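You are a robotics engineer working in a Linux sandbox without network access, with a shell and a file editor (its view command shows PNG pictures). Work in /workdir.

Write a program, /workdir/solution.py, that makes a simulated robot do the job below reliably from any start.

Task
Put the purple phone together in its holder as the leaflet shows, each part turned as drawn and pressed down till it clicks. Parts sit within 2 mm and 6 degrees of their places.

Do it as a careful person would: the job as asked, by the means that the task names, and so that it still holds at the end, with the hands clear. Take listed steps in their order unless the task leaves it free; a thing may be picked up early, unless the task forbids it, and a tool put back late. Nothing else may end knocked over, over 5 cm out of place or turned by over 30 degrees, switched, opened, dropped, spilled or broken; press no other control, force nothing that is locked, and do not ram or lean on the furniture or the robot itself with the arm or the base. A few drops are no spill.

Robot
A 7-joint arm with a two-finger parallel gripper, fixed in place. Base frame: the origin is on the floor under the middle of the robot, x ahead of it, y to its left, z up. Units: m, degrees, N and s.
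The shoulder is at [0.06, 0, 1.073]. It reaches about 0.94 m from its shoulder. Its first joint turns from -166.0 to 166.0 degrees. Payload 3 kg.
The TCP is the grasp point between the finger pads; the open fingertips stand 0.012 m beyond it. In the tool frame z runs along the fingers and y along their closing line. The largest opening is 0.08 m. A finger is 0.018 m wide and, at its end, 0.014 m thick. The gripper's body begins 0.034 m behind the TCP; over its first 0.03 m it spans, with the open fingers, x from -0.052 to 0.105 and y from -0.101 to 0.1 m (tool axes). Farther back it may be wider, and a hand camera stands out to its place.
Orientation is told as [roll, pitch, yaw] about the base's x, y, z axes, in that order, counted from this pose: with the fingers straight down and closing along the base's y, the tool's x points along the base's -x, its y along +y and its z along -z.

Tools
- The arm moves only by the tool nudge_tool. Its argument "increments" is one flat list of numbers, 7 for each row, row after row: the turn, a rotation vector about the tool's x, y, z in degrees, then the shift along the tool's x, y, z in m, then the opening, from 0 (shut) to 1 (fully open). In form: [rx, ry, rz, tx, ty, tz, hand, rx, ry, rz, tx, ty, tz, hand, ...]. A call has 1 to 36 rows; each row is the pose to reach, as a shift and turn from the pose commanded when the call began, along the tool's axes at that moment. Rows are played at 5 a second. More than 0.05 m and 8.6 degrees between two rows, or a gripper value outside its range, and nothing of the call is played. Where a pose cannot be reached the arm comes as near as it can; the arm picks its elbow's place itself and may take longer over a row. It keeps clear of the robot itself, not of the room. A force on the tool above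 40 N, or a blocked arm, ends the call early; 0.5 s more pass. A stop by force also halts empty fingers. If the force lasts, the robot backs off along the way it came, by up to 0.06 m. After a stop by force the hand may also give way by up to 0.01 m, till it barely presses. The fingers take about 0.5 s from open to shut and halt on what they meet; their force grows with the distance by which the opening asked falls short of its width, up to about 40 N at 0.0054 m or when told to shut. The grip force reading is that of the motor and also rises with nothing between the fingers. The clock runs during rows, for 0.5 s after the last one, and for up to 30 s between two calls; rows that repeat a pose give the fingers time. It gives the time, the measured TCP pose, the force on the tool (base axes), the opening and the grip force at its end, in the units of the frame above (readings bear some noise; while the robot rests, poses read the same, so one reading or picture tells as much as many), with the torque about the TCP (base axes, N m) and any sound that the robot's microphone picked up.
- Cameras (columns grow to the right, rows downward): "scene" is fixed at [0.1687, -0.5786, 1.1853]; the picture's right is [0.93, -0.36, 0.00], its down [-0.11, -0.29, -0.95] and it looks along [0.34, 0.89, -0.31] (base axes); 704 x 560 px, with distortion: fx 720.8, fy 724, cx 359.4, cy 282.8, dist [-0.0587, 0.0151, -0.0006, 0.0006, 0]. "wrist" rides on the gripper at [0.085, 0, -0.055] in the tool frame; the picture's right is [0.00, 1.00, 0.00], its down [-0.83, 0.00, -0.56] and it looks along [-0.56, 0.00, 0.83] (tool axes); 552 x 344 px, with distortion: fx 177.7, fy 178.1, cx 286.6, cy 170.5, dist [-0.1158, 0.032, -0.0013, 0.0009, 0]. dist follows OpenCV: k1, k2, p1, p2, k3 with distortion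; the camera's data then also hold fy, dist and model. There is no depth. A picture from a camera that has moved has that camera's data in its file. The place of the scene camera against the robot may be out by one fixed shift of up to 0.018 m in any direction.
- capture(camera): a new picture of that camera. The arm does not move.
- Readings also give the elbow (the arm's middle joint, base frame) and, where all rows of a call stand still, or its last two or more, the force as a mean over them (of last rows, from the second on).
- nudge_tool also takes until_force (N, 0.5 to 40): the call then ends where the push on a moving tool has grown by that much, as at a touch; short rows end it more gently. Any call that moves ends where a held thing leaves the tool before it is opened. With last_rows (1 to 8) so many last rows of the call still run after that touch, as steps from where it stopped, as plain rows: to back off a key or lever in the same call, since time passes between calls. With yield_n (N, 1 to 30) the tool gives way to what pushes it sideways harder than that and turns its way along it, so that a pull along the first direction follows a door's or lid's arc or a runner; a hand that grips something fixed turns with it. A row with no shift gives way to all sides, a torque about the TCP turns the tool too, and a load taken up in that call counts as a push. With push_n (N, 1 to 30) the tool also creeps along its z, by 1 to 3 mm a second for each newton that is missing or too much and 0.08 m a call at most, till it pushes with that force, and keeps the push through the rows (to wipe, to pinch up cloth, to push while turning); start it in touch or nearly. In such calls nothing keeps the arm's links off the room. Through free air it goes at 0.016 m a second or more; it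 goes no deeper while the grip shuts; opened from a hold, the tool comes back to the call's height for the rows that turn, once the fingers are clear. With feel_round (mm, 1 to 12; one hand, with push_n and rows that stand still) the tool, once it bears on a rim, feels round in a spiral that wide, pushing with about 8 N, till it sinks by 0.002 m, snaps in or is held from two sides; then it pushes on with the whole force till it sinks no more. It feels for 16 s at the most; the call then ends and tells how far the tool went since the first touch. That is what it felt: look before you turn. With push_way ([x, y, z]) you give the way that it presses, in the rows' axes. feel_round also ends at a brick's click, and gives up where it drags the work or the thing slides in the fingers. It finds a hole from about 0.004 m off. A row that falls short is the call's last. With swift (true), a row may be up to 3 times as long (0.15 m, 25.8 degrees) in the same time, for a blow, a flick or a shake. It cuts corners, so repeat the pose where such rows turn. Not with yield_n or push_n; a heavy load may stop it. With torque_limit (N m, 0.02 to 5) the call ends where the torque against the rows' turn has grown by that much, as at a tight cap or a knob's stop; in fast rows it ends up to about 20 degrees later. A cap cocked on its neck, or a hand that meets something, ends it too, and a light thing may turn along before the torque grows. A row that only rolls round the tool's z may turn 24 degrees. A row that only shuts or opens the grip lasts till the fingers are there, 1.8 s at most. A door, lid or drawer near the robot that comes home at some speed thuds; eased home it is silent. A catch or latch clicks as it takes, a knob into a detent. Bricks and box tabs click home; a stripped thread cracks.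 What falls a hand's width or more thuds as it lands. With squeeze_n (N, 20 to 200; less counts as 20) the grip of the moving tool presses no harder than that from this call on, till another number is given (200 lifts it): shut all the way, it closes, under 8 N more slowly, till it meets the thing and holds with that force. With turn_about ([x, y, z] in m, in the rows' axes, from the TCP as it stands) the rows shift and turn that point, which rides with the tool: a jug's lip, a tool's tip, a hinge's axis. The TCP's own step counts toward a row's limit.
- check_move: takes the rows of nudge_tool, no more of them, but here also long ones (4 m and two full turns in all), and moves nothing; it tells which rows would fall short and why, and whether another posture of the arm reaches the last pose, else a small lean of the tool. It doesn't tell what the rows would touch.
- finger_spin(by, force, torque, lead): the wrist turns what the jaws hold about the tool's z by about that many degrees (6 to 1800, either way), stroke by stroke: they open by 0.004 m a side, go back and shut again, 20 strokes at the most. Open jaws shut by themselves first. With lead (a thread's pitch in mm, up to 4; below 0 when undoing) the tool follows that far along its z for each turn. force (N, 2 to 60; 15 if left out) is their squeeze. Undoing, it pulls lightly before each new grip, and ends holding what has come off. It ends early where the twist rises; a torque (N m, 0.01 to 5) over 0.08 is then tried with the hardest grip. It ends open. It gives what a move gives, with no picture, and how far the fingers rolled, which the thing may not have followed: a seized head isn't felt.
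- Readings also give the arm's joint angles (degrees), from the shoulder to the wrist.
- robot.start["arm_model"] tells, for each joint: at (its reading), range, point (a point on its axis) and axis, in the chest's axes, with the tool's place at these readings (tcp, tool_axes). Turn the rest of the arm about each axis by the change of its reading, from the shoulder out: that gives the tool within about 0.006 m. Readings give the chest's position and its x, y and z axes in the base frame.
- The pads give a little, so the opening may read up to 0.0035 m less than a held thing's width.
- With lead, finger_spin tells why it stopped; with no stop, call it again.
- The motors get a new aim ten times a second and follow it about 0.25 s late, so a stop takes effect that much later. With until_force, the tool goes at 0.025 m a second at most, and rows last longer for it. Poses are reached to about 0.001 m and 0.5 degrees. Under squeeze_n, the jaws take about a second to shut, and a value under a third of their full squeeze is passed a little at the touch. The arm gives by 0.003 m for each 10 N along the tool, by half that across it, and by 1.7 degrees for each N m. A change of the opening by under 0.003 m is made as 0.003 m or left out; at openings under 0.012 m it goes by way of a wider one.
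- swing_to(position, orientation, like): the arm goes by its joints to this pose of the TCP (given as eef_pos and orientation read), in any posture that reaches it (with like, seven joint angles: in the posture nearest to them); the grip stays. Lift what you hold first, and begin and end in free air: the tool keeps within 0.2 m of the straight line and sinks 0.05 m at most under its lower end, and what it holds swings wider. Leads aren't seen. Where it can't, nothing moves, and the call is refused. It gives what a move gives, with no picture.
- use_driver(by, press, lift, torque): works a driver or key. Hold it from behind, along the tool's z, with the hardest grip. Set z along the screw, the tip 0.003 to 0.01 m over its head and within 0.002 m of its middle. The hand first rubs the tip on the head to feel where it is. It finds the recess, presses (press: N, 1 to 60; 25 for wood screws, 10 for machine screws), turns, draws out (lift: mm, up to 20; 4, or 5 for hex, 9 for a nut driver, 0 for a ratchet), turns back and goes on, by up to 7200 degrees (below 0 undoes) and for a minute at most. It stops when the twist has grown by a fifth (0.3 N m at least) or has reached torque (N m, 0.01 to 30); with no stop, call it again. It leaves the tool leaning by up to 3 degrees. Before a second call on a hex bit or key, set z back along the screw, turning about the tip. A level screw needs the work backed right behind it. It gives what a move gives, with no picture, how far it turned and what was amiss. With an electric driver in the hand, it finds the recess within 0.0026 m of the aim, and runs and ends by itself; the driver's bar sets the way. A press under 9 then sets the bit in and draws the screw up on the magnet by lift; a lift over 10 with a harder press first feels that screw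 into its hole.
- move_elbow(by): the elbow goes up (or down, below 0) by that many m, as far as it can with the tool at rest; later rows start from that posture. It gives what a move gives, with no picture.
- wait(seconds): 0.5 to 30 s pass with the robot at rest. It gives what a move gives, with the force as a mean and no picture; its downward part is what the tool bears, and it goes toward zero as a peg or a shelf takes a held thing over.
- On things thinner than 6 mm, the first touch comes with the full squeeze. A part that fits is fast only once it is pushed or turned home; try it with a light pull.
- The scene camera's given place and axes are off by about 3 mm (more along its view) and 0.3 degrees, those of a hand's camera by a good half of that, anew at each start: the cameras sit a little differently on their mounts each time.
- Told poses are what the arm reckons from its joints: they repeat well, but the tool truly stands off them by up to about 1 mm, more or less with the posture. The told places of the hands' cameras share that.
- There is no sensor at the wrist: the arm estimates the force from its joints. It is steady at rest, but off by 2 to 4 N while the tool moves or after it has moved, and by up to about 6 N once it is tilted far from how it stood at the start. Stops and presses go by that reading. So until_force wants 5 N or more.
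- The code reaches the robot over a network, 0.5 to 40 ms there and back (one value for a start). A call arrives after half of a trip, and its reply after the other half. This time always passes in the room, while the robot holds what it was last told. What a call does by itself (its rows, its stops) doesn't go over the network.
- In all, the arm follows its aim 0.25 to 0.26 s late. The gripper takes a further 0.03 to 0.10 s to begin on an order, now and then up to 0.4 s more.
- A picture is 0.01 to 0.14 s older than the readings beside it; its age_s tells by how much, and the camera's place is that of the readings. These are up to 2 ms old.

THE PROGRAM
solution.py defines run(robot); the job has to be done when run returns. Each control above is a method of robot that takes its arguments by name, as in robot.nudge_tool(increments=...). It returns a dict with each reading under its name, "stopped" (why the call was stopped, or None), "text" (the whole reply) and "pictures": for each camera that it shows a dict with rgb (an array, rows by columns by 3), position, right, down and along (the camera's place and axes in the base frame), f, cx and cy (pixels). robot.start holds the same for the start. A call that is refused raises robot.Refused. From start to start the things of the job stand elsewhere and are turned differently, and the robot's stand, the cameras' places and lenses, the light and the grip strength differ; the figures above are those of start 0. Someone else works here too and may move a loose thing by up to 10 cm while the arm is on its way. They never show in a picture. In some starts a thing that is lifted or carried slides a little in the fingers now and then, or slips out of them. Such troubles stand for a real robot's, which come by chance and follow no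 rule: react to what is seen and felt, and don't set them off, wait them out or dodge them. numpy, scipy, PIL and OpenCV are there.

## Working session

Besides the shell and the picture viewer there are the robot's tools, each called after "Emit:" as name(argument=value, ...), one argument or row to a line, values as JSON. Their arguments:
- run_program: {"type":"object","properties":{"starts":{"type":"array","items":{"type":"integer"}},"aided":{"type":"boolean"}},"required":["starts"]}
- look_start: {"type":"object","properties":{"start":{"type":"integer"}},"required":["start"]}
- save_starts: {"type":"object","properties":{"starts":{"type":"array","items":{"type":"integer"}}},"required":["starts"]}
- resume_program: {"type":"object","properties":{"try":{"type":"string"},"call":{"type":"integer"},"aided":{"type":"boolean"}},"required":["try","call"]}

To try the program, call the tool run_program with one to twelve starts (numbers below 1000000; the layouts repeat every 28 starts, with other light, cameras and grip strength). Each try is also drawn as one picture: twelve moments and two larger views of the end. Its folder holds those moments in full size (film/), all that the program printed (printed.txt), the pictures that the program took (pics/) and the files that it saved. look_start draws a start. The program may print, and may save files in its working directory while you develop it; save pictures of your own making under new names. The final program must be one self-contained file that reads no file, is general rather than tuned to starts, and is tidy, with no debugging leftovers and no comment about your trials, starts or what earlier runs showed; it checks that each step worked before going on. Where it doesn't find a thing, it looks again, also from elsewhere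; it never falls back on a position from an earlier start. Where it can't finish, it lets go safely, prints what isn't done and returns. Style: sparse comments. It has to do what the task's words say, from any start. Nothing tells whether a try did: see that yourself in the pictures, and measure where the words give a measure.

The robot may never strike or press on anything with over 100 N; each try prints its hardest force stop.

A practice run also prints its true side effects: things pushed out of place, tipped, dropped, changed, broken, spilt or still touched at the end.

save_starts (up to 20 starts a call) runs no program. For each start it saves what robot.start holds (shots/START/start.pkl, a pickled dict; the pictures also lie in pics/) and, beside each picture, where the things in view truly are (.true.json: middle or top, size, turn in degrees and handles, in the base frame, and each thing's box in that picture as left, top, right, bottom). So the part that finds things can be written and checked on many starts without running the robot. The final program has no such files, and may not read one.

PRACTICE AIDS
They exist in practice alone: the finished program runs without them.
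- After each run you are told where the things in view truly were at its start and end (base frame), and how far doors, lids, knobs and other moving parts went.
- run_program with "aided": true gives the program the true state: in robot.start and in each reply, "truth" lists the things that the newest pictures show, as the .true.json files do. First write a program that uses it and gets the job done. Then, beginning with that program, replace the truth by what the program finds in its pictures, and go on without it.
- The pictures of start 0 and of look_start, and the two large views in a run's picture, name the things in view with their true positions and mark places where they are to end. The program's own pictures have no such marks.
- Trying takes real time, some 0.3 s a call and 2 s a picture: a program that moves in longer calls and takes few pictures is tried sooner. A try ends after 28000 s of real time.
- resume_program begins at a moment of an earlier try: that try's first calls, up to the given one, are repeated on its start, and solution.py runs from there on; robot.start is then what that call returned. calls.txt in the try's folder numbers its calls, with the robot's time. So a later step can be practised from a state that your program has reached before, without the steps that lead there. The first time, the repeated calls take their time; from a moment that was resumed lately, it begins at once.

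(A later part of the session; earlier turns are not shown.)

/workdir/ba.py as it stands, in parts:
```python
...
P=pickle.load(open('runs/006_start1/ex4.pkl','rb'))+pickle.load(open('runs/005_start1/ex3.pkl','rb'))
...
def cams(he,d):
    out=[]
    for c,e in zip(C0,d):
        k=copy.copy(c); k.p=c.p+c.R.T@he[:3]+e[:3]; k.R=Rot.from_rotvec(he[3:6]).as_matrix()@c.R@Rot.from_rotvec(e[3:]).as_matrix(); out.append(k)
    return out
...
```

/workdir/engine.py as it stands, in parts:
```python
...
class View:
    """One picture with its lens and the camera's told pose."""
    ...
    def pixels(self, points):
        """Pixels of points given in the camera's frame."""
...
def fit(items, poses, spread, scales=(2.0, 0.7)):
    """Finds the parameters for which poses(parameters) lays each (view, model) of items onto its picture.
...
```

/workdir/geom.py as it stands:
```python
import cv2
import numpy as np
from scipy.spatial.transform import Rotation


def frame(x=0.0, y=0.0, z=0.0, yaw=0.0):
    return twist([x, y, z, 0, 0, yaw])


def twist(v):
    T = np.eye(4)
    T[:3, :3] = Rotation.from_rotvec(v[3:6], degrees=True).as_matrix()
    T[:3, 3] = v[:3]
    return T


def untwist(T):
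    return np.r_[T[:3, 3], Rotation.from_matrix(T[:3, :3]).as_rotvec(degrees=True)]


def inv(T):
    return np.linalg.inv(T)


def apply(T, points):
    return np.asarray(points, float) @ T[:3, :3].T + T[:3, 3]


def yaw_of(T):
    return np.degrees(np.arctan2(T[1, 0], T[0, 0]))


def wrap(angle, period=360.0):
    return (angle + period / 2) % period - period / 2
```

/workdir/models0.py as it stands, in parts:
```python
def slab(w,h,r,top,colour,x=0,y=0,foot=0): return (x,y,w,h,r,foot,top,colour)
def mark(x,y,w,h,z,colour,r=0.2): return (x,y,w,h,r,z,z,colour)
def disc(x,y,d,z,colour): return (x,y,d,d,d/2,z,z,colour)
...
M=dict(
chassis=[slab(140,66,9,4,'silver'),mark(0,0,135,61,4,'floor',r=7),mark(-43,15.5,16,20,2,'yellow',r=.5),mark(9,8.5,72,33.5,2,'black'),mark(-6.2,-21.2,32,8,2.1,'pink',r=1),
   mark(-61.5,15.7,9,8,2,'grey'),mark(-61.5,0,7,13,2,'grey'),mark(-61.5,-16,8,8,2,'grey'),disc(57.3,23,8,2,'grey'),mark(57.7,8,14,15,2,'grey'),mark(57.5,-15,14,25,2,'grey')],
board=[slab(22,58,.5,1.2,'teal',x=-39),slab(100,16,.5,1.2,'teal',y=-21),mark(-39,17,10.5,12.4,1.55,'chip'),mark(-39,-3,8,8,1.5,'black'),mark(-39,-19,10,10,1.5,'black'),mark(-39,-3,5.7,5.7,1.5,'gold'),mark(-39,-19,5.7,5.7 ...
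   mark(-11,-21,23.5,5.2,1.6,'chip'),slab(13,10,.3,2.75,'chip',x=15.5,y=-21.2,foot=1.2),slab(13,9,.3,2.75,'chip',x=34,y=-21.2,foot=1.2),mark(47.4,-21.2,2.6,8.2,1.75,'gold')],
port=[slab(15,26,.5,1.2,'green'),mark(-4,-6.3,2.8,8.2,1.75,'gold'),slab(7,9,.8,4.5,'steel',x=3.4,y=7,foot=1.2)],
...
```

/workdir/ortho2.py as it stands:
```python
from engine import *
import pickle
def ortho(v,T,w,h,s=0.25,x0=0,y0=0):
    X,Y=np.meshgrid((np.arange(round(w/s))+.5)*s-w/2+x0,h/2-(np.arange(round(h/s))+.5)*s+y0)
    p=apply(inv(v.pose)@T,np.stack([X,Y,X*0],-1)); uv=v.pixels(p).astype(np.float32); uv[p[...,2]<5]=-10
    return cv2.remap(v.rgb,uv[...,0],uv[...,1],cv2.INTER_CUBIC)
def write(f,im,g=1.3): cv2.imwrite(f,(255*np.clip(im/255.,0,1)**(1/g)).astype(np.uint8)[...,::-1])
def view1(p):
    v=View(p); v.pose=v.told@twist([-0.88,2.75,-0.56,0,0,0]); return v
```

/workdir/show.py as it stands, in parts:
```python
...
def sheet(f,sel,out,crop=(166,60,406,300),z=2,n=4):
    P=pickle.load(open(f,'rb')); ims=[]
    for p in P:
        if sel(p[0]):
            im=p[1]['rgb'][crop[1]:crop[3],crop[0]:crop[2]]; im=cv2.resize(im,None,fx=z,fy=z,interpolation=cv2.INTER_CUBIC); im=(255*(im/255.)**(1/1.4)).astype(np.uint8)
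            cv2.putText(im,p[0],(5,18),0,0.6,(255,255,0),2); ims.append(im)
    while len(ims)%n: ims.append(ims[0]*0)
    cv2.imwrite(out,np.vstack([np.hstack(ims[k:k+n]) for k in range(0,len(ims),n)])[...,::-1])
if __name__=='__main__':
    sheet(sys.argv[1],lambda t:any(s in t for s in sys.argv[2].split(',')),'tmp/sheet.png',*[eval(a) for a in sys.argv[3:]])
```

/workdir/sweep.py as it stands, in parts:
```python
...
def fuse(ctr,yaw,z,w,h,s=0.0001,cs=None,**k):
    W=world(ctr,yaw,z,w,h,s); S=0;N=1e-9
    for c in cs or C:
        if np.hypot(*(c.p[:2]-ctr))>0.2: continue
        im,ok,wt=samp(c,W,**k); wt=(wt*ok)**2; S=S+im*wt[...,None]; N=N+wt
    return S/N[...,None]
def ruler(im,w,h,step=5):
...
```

View /workdir/tmp/sheet.png

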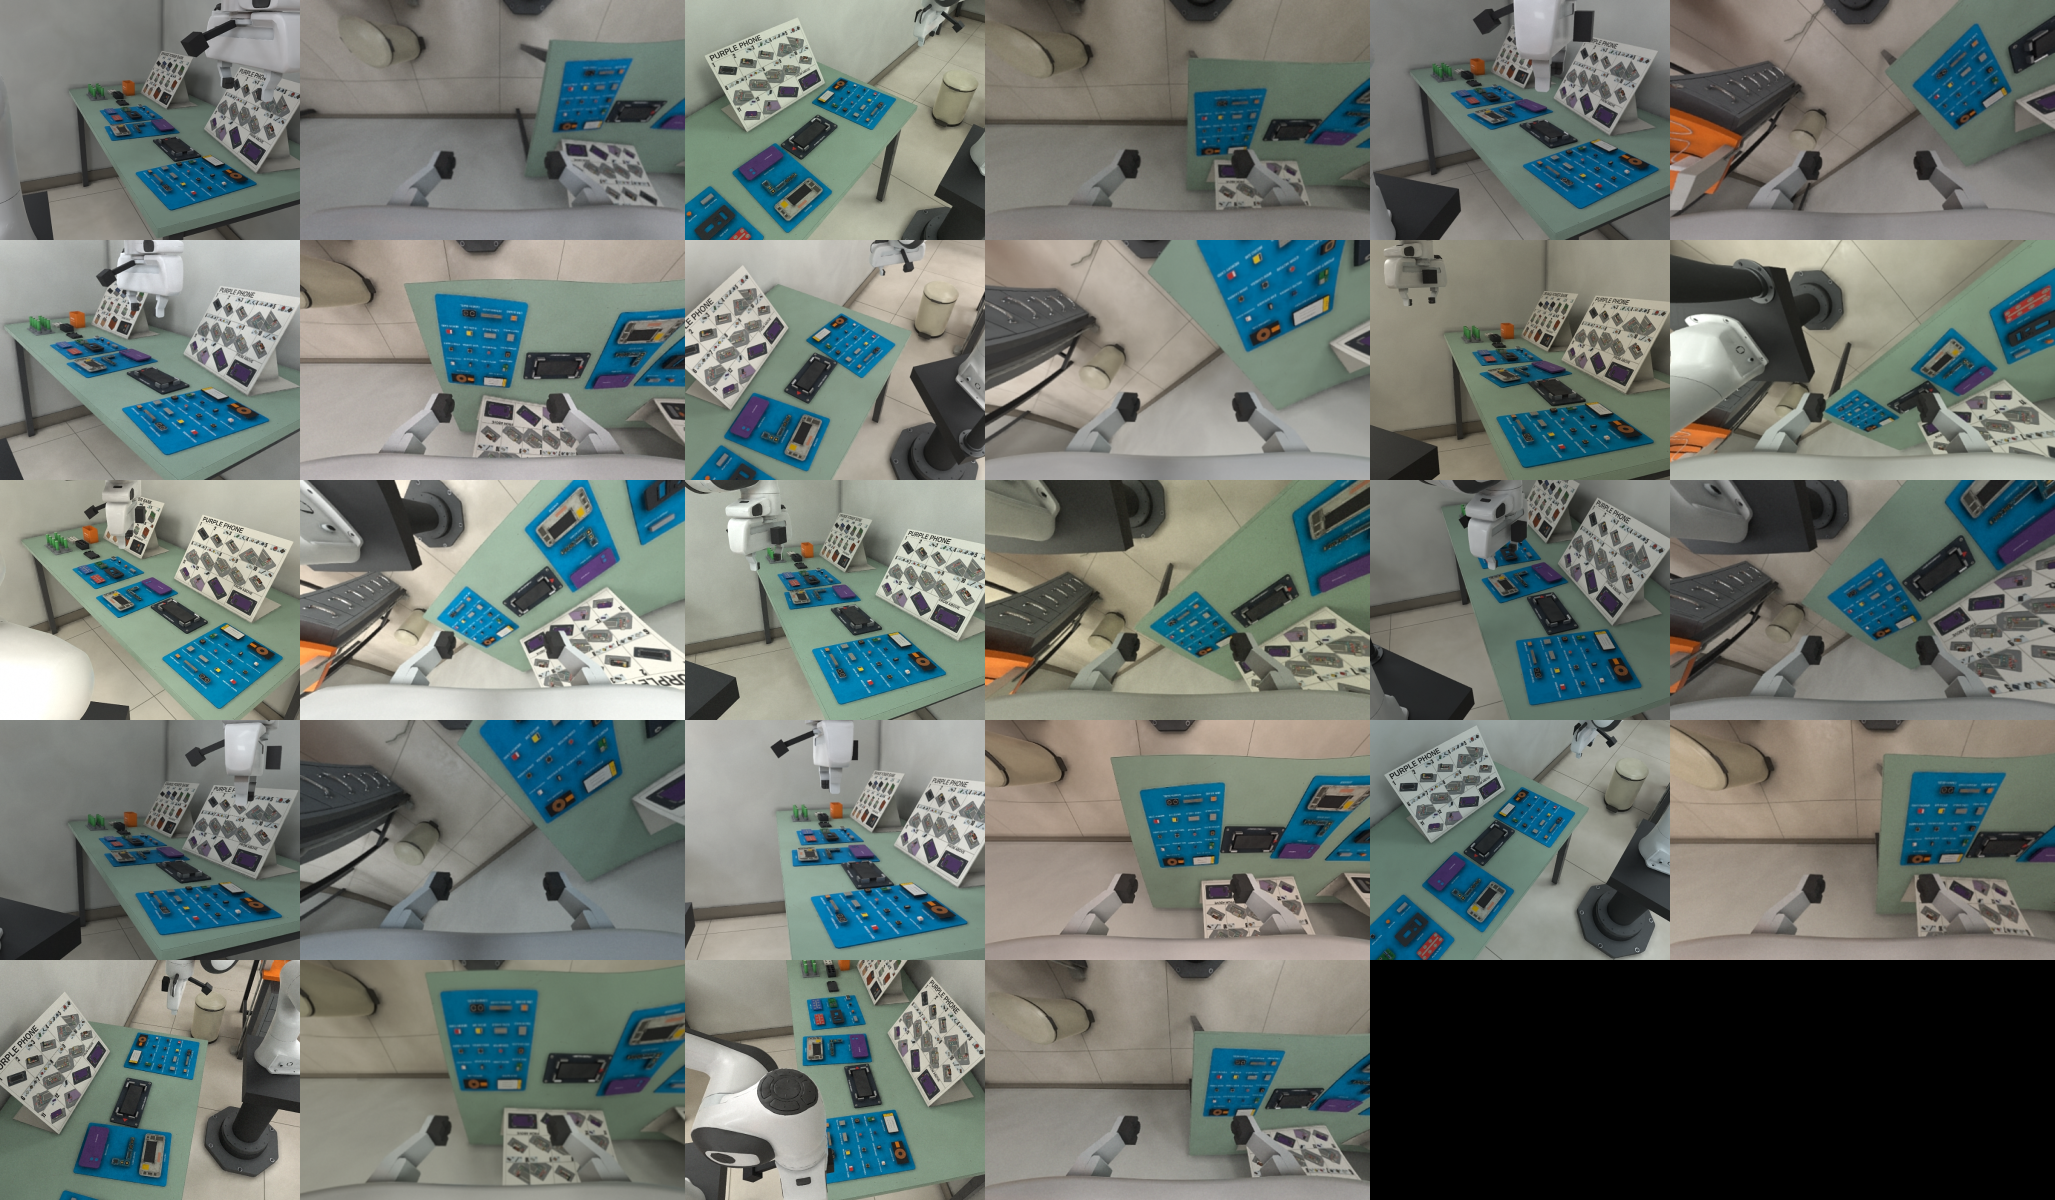

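```bash
cd /workdir && python - <<'EOF'
import json,glob,numpy as np,pickle
for s in range(14):
    T={}
    for f in glob.glob(f'shots/{s}/pics/*.true.json'):
        d=json.load(open(f)); 
        for t in (d if isinstance(d,list) else d.get('things',d.get('truth'))): T[t['name']]=t
    if s==0:
        for t in T.values(): print(t)
    st=pickle.load(open(f'shots/{s}/start.pkl','rb'))
    def g(n):
        if n not in T: return '-'
        t=T[n]; p=t['centre']; y=t['yaw']; az=np.degrees(np.arctan2(p[1],p[0]-.06))
        return f"r{np.hypot(p[0]-.06,p[1]):.2f} az{az:4.0f} z{p[2]:.3f} yaw{y:4.0f} d{az-y:4.0f}"
    print(s,st['eef_pos'],st['chest position'][2],'| chassis',g('phone chassis'),'| board',g('logic board'),'| link',g('link board'),'| batt',g('pouch battery'))
print(st['arm_model'])
print(st['pictures']['wrist'].keys())
EOF
```

```text
{'name': 'phone chassis', 'centre': [0.483, 0.607, 0.755], 'size': [0.14, 0.066, 0.008], 'yaw': -93.0, 'tilt': 0, 'foot_top_z': [0.751, 0.759], 'box': [258, 288, 308, 317]}
{'name': 'logic board', 'centre': [0.577, 0.601, 0.753], 'size': [0.1, 0.058, 0.004], 'yaw': -93.0, 'tilt': 0, 'foot_top_z': [0.751, 0.755], 'box': [310, 287, 343, 307]}
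{'name': 'port board', 'centre': [0.617, 0.217, 0.753], 'size': [0.015, 0.026, 0.005], 'yaw': -85.0, 'tilt': 0, 'foot_top_z': [0.751, 0.756], 'box': [441, 373, 463, 382]}
{'name': 'selfie camera', 'centre': [0.622, 0.163, 0.753], 'size': [0.009, 0.009, 0.004], 'yaw': -85.0, 'tilt': 0, 'foot_top_z': [0.751, 0.755], 'box': [469, 389, 479, 395]}
{'name': 'ear speaker', 'centre': [0.626, 0.109, 0.753], 'size': [0.008, 0.014, 0.004], 'yaw': -85.0, 'tilt': 0, 'foot_top_z': [0.751, 0.755], 'box': [493, 406, 505, 413]}
{'name': 'headphone module', 'centre': [0.63, 0.055, 0.753], 'size': [0.01, 0.009, 0.004], 'yaw': -85.0, 'tilt': 0, 'foot_top_z': [0.751, 0.755], 'box': [520, 424, 531, 433]}
{'name': 'speaker block', 'centre': [0.567, 0.212, 0.754], 'size': [0.015, 0.016, 0.005], 'yaw': -85.0, 'tilt': 0, 'foot_top_z': [0.751, 0.756], 'box': [413, 378, 428, 388]}
{'name': 'coin motor', 'centre': [0.572, 0.159, 0.753], 'size': [0.009, 0.009, 0.004], 'yaw': -85.0, 'tilt': 0, 'foot_top_z': [0.751, 0.755], 'box': [438, 397, 446, 403]}
{'name': 'wide camera', 'centre': [0.576, 0.105, 0.753], 'size': [0.012, 0.012, 0.004], 'yaw': -85.0, 'tilt': 0, 'foot_top_z': [0.751, 0.755], 'box': [459, 414, 472, 423]}
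{'name': 'zoom camera', 'centre': [0.581, 0.051, 0.753], 'size': [0.01, 0.01, 0.004], 'yaw': -85.0, 'tilt': 0, 'foot_top_z': [0.751, 0.755], 'box': [486, 434, 498, 442]}
{'name': 'square shield', 'centre': [0.515, 0.208, 0.752], 'size': [0.017, 0.019, 0.002], 'yaw': -85.0, 'tilt': 0, 'foot_top_z': [0.751, 0.753], 'box': [378, 388, 396, 397]}
{'name': 'long shield', 'centre': [0.52, 0.154, 0.752], 'size': [0.03, 0.012, 0.002], 'yaw': -85.0, 'tilt': 0, 'foot_top_z': [0.751, 0.753], 'box': [397, 403, 417, 416]}
{'name': 'micro sim', 'centre': [0.524, 0.101, 0.751], 'size': [0.015, 0.012, 0.001], 'yaw': -85.0, 'tilt': 0, 'foot_top_z': [0.751, 0.752], 'box': [422, 424, 436, 433]}
{'name': 'memory card', 'centre': [0.529, 0.047, 0.751], 'size': [0.015, 0.011, 0.001], 'yaw': -85.0, 'tilt': 0, 'foot_top_z': [0.751, 0.752], 'box': [447, 445, 461, 454]}
{'name': 'link board', 'centre': [0.464, 0.204, 0.752], 'size': [0.015, 0.011, 0.002], 'yaw': -85.0, 'tilt': 0, 'foot_top_z': [0.751, 0.753], 'box': [345, 396, 358, 404]}
{'name': 'pouch battery', 'centre': [0.681, 0.195, 0.753], 'size': [0.076, 0.038, 0.004], 'yaw': -85.0, 'tilt': 0, 'foot_top_z': [0.751, 0.755], 'box': [473, 361, 528, 390]}
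0 [0.4724, -0.196, 1.0867] 1.0729 | chassis r0.74 az  55 z0.755 yaw -93 d 148 | board r0.79 az  49 z0.753 yaw -93 d 142 | link r0.45 az  27 z0.752 yaw -85 d 112 | batt r0.65 az  17 z0.753 yaw -85 d 102
1 [0.4188, -0.103, 1.031] 1.0732 | chassis r0.67 az  52 z0.755 yaw -95 d 147 | board r0.72 az  46 z0.753 yaw -95 d 141 | link r0.45 az  15 z0.752 yaw -86 d 101 | batt r0.66 az   9 z0.753 yaw -86 d  95
2 [0.4016, 0.0863, 1.0623] 1.073 | chassis r0.66 az  90 z0.755 yaw -36 d 126 | board r0.74 az  85 z0.753 yaw -36 d 121 | link r0.46 az  55 z0.752 yaw -40 d  95 | batt r0.67 az  51 z0.753 yaw -40 d  91
3 [0.4675, 0.1301, 0.9998] 1.0731 | chassis r0.69 az  51 z0.755 yaw -88 d 139 | board r0.76 az  45 z0.753 yaw -88 d 133 | link r0.44 az  22 z0.752 yaw -97 d 119 | batt r0.63 az  10 z0.753 yaw -97 d 107
4 [0.4355, 0.2132, 0.982] 1.0731 | chassis r0.67 az  95 z0.755 yaw -37 d 132 | board r0.74 az  90 z0.753 yaw -37 d 127 | link r0.44 az  70 z0.752 yaw -57 d 127 | batt r0.61 az  56 z0.753 yaw -57 d 113
5 [-0.0814, 0.4458, 1.0124] 1.0731 | chassis r0.67 az  91 z0.755 yaw -32 d 123 | board r0.76 az  87 z0.753 yaw -32 d 119 | link r0.43 az  65 z0.752 yaw -45 d 110 | batt r0.64 az  56 z0.753 yaw -45 d 101
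6 [0.1079, 0.5097, 1.0614] 1.0729 | chassis r0.68 az  93 z0.755 yaw -45 d 138 | board r0.74 az  88 z0.753 yaw -45 d 133 | link r0.45 az  62 z0.752 yaw -45 d 107 | batt r0.65 az  54 z0.753 yaw -45 d  99
7 [0.1807, 0.3636, 0.9978] 1.0731 | chassis r0.71 az  90 z0.755 yaw -50 d 140 | board r0.77 az  84 z0.753 yaw -50 d 134 | link r0.48 az  56 z0.752 yaw -47 d 103 | batt r0.69 az  50 z0.753 yaw -47 d  97
8 [0.172, 0.3839, 1.0346] 1.073 | chassis r0.65 az  95 z0.755 yaw -36 d 131 | board r0.73 az  90 z0.753 yaw -36 d 126 | link r0.45 az  68 z0.752 yaw -54 d 122 | batt r0.63 az  55 z0.753 yaw -54 d 109
9 [0.4914, 0.264, 1.0116] 1.0732 | chassis r0.68 az  94 z0.755 yaw -46 d 140 | board r0.74 az  89 z0.753 yaw -46 d 135 | link r0.44 az  63 z0.752 yaw -50 d 113 | batt r0.64 az  53 z0.753 yaw -50 d 103
10 [0.4779, 0.083, 1.0209] 1.073 | chassis r0.66 az  51 z0.755 yaw -93 d 144 | board r0.72 az  45 z0.753 yaw -93 d 138 | link r0.45 az  21 z0.752 yaw -85 d 106 | batt r0.66 az  13 z0.753 yaw -85 d  98
11 [0.4799, -0.0745, 0.9876] 1.0731 | chassis r0.69 az  54 z0.755 yaw -89 d 143 | board r0.75 az  48 z0.753 yaw -89 d 137 | link r0.45 az  29 z0.752 yaw -88 d 117 | batt r0.64 az  18 z0.753 yaw -88 d 106
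12 [0.4712, 0.1162, 1.0188] 1.0729 | chassis r0.67 az  55 z0.755 yaw -84 d 139 | board r0.74 az  49 z0.753 yaw -84 d 133 | link r0.39 az  27 z0.752 yaw -90 d 117 | batt r0.58 az  15 z0.753 yaw -90 d 105
13 [0.4414, -0.0696, 1.019] 1.073 | chassis r0.74 az  52 z0.755 yaw -96 d 148 | board r0.80 az  46 z0.753 yaw -96 d 142 | link r0.50 az  24 z0.752 yaw -91 d 115 | batt r0.69 az  14 z0.753 yaw -91 d 105
{'at': [-9.29, -24.29, -1.05, 151.88, -0.53, 52.41, -9.9], 'range': [[-164.0, 164.0], [-99.0, 99.0], [-164.0, 164.0], [6.0, 174.0], [-164.0, 164.0], [-33.0, 179.0], [-209.0, 119.0]], 'point': [[0.06, 0.0, 0.0], [0.06, 0.0, 0.0], [-0.0683, 0.021, 0.288], [0.0056, 0.0074, 0.322], [0.3548, -0.0545, 0.1531], [0.3548, -0.0545, 0.1531], [0.4415, -0.0696, 0.0461]], 'axis': [[0.0, 0.0, 1.0], [0.1615, 0.9869, 0.0], [-0.406, 0.0664, 0.9114], [0.178, 0.984, 0.0076], [0.7806, -0.1365, -0.6099], [0.1725, 0.985, 0.0003], [0.0001, 0.0003, -1.0]], 'slides': [False, False, False, False, False, False, False], 'tcp': [0.4415, -0.0696, -0.0539], 'tool_axes': [[-1.0, 0.0006, -0.0001], [0.0006, 1.0, 0.0003], [0.0001, 0.0003, -1.0]]}
dict_keys(['position', 'right', 'down', 'along', 'f', 'cx', 'cy', 'fy', 'dist', 'model', 'age_s', 'rgb'])
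```

```bash
cd /workdir && python - <<'EOF'
from sweep import *
a=fuse(np.array([.50219,.06364]),-85.5,.7567,.06,.016,0.00005); b=fuse(np.array([.50643,.00981]),-85.5,.7531,.06,.022,0.00005)
c=fuse(np.array([.5498,.12156]),-85.5,.7531,.03,.024,0.00005); d=fuse(np.array([.49796,.11748]),-85.5,.7533,.03,.024,0.00005)
L=cv2.imread('tmp/leaf.png')[...,::-1]; e=cv2.resize(L[430:640,1680:1980],(600,420),interpolation=cv2.INTER_CUBIC); f=cv2.resize(L[430:535,1800:1950],(600,420),interpolation=cv2.INTER_CUBIC)
im=np.vstack([a,b,np.hstack([c,d]),np.hstack([e,f])])
cv2.imwrite('tmp/sheet.png',(255*np.clip(im/255.,0,1)**(1/1.4)).astype(np.uint8)[...,::-1])
EOF
```

```text
(no output)
```

View /workdir/tmp/sheet.png

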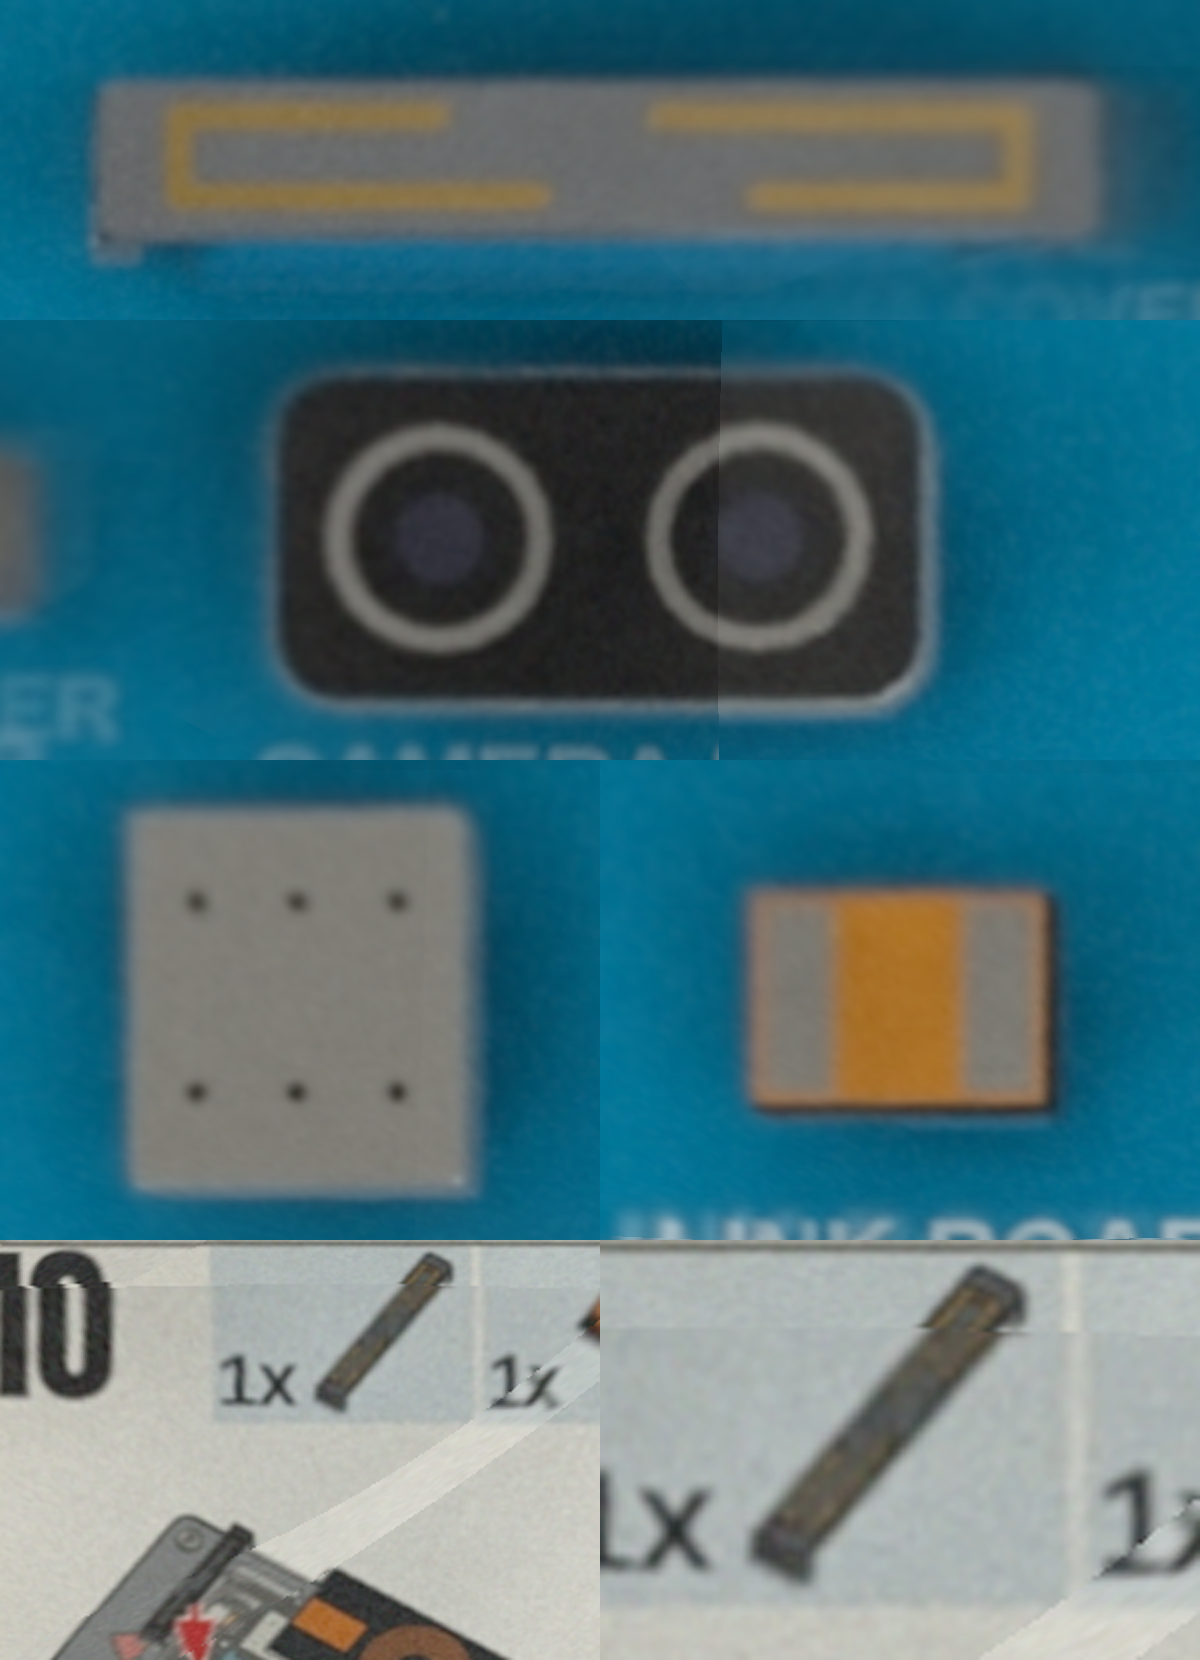

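```bash
cd /workdir && python - <<'EOF'
from sweep import *
a=ruler(fuse(np.array([.47296,.52518]),-95.43,.7545,.15,.075,0.00008,minel=0.8),.15,.075); b=ruler(fuse(np.array([.56646,.51631]),-95.4,.7524,.15,.07,0.00008,minel=0.8),.15,.07)
cv2.imwrite('tmp/sheet.png',np.vstack([a,b])[...,::-1])
a=ruler(fuse(np.array([.66184,.507]),-95.45,.7558,.22,.075,0.00012,minel=0.6,rmax=.2),.22,.075); b=ruler(fuse(np.array([.62446,.30973]),-90,.746,.22,.115,0.00012,minel=0.75,rmax=.16),.22,.115)
cv2.imwrite('tmp/sheet2.png',np.vstack([a,b])[...,::-1])
EOF
```

```text
(no output)
```

View /workdir/tmp/sheet.png

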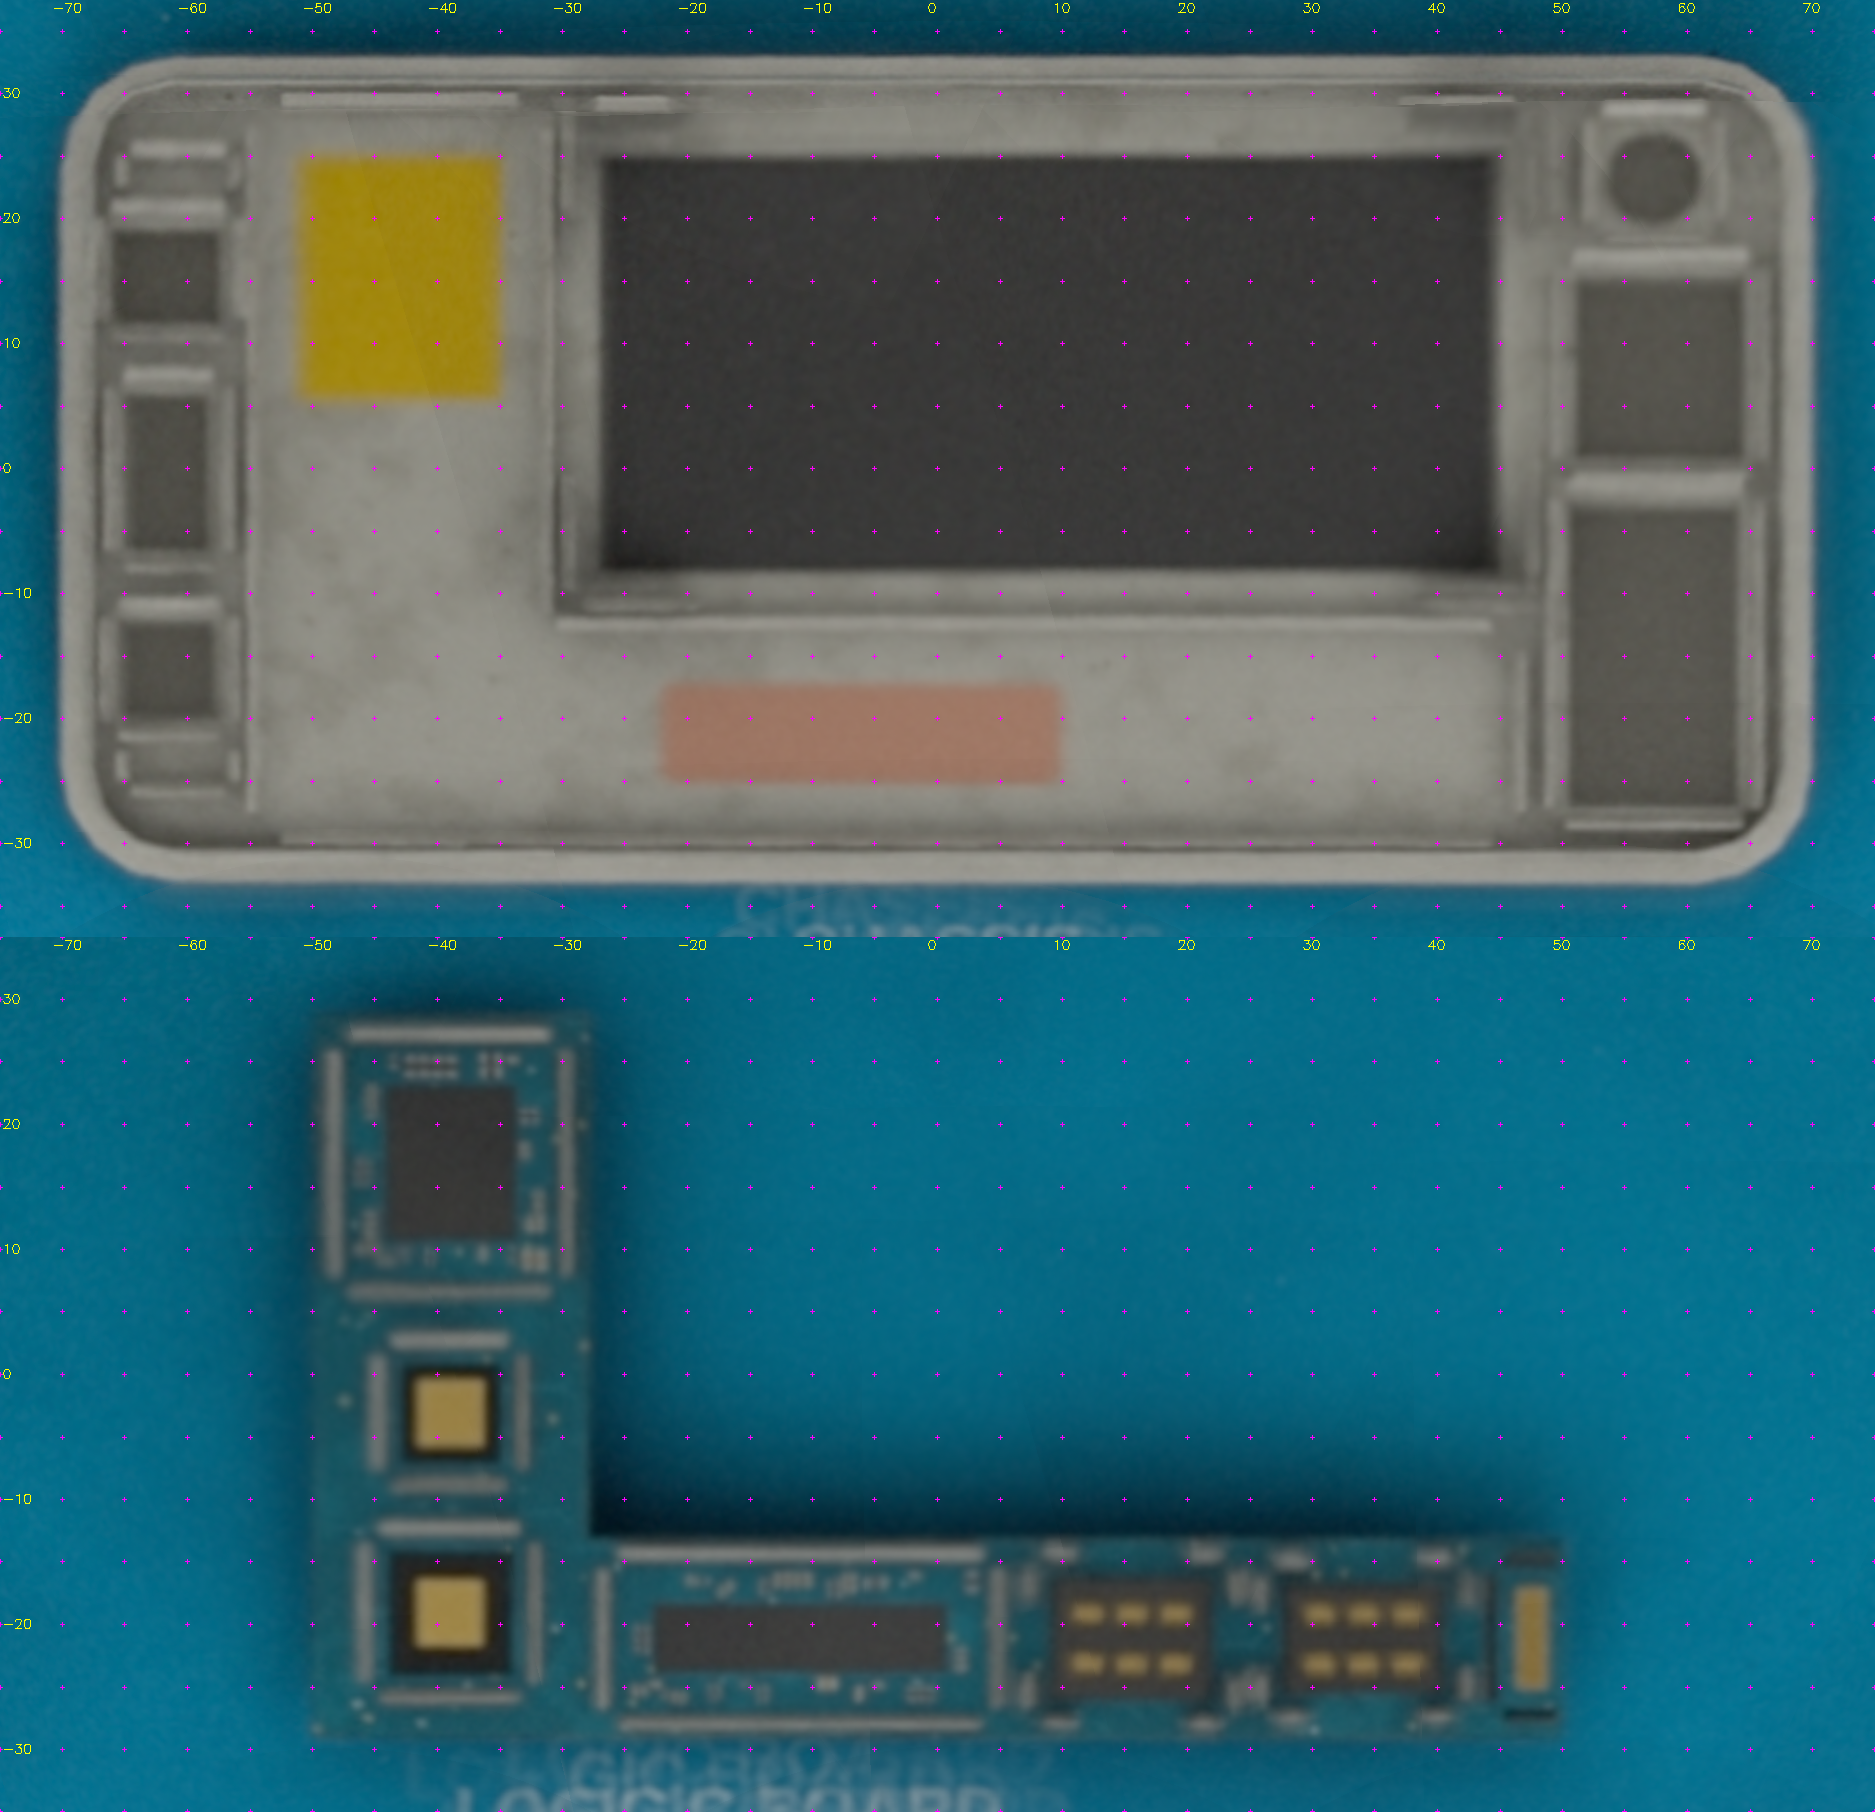

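View /workdir/tmp/sheet2.png

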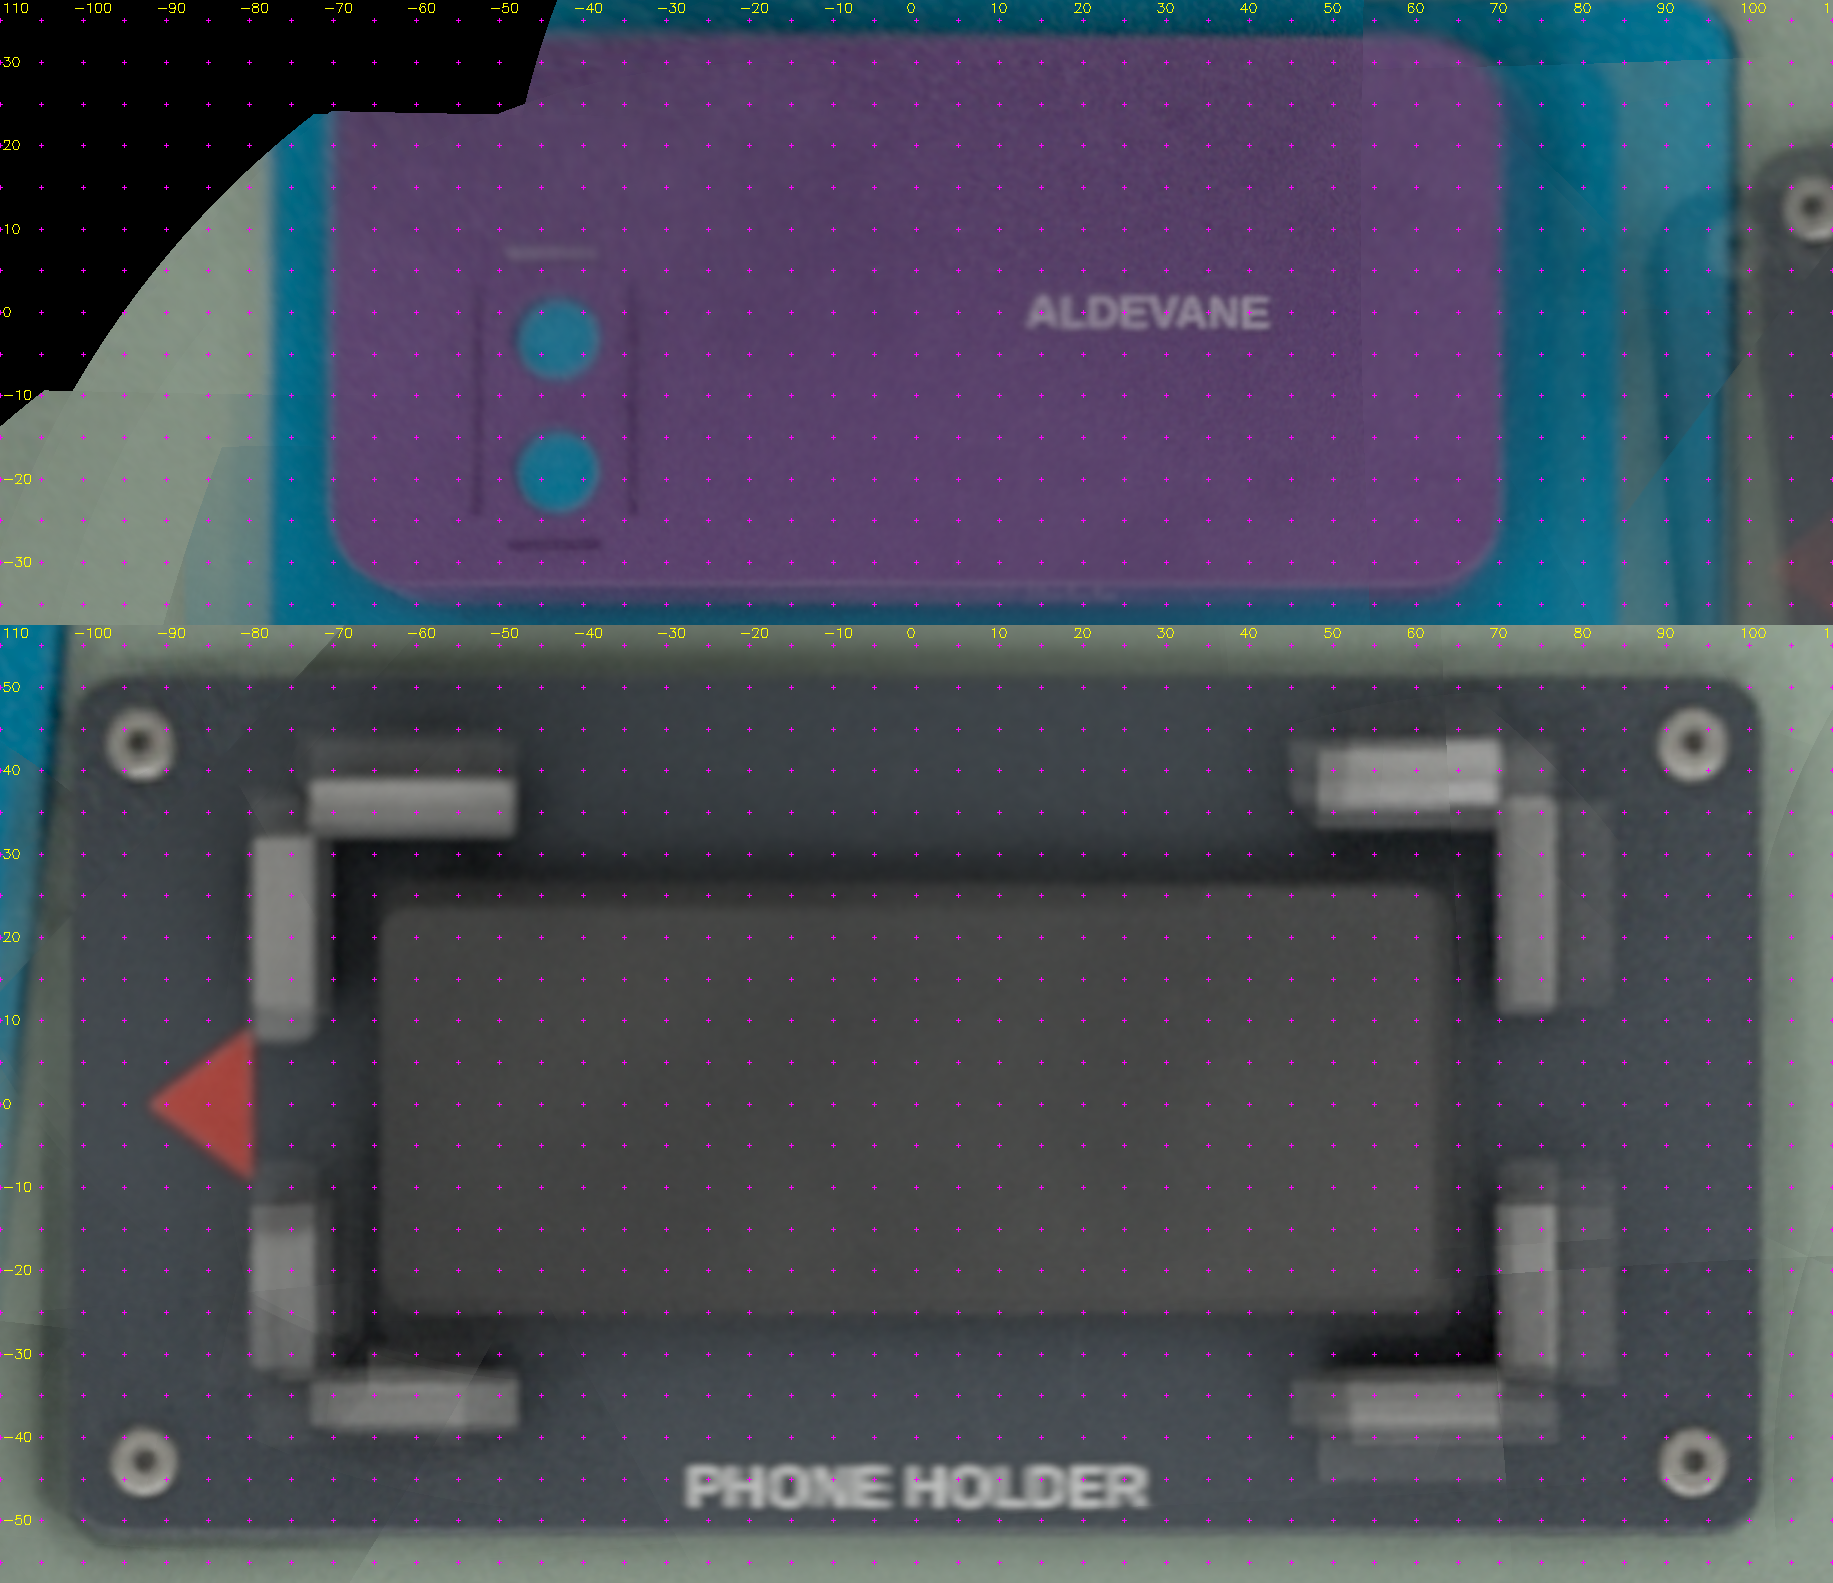

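```bash
cd /workdir && cat > seats.py <<'EOF'
from engine import *
from models0 import *
import pickle,time
np.set_printoptions(precision=2,suppress=True,linewidth=150)
import sweep
v0=View(sweep.P[0][1]); c=sweep.cams(sweep.he,sweep.d*0)[0]; T=np.eye(4); T[:3,:3]=c.R.T; T[:3,3]=c.p*1000; HE=inv(v0.told)@T; print(untwist(HE))
def load(r):
    out=[]
    for p in pickle.load(open(f'runs/{r}_start1/pics.pkl','rb')):
        v=View(p[1]); v.pose=v.told@HE; v.clear[208:]=0; v.tag=p[0]; out.append(v)
    return out
V=load('011')+load('012')
H=frame(624.46,309.73,753.8,-90)
def meas(name,model,T,vs,spread=[3,3,3,0,0,3]):
    ok=[]
    for v in vs:
        s=inv(v.pose)@T@frame(*np.mean([l[:2] for l in model],0)); uv=v.pixels(s[:3,3])
        if 60<uv[0]<490 and 10<uv[1]<195 and np.linalg.norm(s[:3,3])<150: ok.append(v)
    ok=ok[::max(1,len(ok)//10)]
    p,ms=fit([(v,model) for v in ok],lambda p:[inv(v.pose)@T@twist(p) for v in ok],spread)
    print(name,len(ok),untwist(inv(H)@T@twist(p)),np.round(np.mean([m.score for m in ms]),2),flush=True)
if __name__=='__main__':
    tags=[v.tag for v in V]; after=lambda k:[v for v in V[tags.index(k+' pressed'):] if 'around' not in v.tag and 'antenna' not in v.tag]
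    A=[v for v in V[:tags.index('battery hover')] if 'around' not in v.tag]
    meas('bay',[mark(9,8.85,72,34,0,'k')],H@frame(z=1.8),A)
    meas('screws',[l for l in M['holder'] if l[7] in('screw','recess')],H@frame(z=-13.8),A)
    meas('gold',[mark(-39,-3,8,8,0,'black'),mark(-39,-19,10,10,0,'black'),mark(-39,-3,5.6,5.6,0,'gold'),mark(-39,-19,5.6,5.6,0,'gold')],H@frame(-4,0,3.2),[v for v in A if V.index(v)<tags.index('zoom hover')])
    for k,s in dict(headphone=(-61.5,15.75,2),ear=(-61.5,0,2),selfie=(-61.5,-16,2),coin=(57.5,23.6,2),speaker=(57.9,8.2,2),square=(-43,17,4),zoom=(-43,-3,4),wide=(-43,-19,4),memory=(30,-21,5),sim=(11.5,-21,5),long=(-15,-21,4),link=(48.5,-21,3.5)).items():
        meas(k,M[k],H@frame(*s),after(k) if k!='selfie' else [v for v in after(k) if V.index(v)<32])
    meas('port',M['port'],H@frame(57.5,-14.7,2),[v for v in A if V.index(v)<tags.index('link hover')])
EOF
python seats.py
```

```text
[-0.88  2.75 -0.56 -0.21  0.04 -0.13]
bay 19 [-0.2   0.41  1.87  0.    0.    0.1 ] 0.72
screws 11 [ -0.12   0.08 -13.29   0.     0.     0.06] 0.68
gold 7 [-4.27  0.5   3.72  0.    0.    0.27] 0.55
headphone 11 [-61.66  15.98   2.6    0.     0.     0.6 ] 0.54
ear 10 [-61.68   0.26   2.72   0.     0.     0.11] 0.44
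selfie 4 [-61.62 -15.77   2.74   0.     0.     0.99] 0.41
coin 18 [57.23 24.22  2.03  0.    0.   -0.  ] 0.31
speaker 17 [57.7   9.    2.19  0.    0.   -0.74] 0.43
square 8 [-43.17  17.1    4.52   0.     0.     0.21] 0.32
zoom 7 [-43.16  -2.69   4.54   0.     0.    -0.02] 0.62
wide 6 [-43.28 -18.57   4.41   0.     0.     0.14] 0.69
memory 11 [ 29.62 -20.9    5.23   0.     0.     0.1 ] 0.58
sim 6 [ 10.94 -20.99   5.35   0.     0.    -1.41] 0.58
long 3 [-15.7  -20.8    3.95   0.     0.    -0.64] 0.5
link 4 [ 48.   -20.93   3.91   0.     0.     0.58] 0.76
port 13 [ 57.59 -14.93   1.9    0.     0.    -2.64] 0.26
```

```bash
cd /workdir && cat > t1.py <<'EOF'
from seats import *
from ortho2 import ortho,write
W={v.tag:v for v in load('014')}
sh=[slab(140,66,9,5,'purple'),disc(-43,-3,9.5,5.0,'hole'),disc(-43,-19,9.5,5.0,'hole')]
for t,T in (('shell around',frame(661.84,507,751,-95.45)),('shell hover',H@frame(z=12)),('shell placed',H@frame(z=5.5)),('shell pressed',H@frame(z=4.5)),('bezel hover',H@frame(z=4.5)),('bezel placed',H@frame(z=4.5)),('bezel pressed',H@frame(z=4.5))):
    v=W[t]; m=sh[:1] if 'bezel' in t else sh
    p,ms=fit([(v,m)],lambda p:[inv(v.pose)@T@twist(p)],[3,3,3,0,0,3]); print(t,p,T[2,3]+p[2],T[2,3]+p[2]-753.8,ms[0].score, 'cam z',v.pose[2,3]-67-753.8)
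ims=[cv2.resize(W[t].rgb[60:300,166:406],None,fx=3,fy=3,interpolation=cv2.INTER_CUBIC) for t in('shell around','shell hover','shell placed')]
write('tmp/sheet.png',np.hstack(ims),1.6)
EOF
python t1.py
```

```text
[-0.88  2.75 -0.56 -0.21  0.04 -0.13]
shell around [-0.22  0.19  0.48  0.    0.   -0.14] 751.4786543114736 -2.3213456885263213 0.5811961688397447 cam z -1.686056341653284
shell hover [ 0.83 -0.63  1.76  0.    0.    0.5 ] 767.5648858133611 13.764885813361161 0.21494455297984272 cam z 13.81210034669516
shell placed [ 0.22  0.62 -0.65  0.    0.   -0.48] 758.6537876395984 4.8537876395984085 0.07182975609616615 cam z 22.916494022982192
shell pressed [0.13 0.24 0.5  0.   0.   0.04] 758.7967948306703 4.9967948306702965 0.2741317463749886 cam z 20.810099712169404
bezel hover [ 0.84 -1.73  1.86  0.    0.   -0.04] 760.1619551961373 6.361955196137387 0.23973303526126288 cam z 18.202899181658154
bezel placed [-0.09 -3.07  4.4   0.    0.   -0.15] 762.6986036934055 8.898603693405562 0.23967372910747387 cam z 27.20248905456424
bezel pressed [-0.07  0.12 -0.07  0.    0.    0.13] 758.2341294212191 4.434129421219154 0.3140709672050479 cam z 23.29858294540452
```

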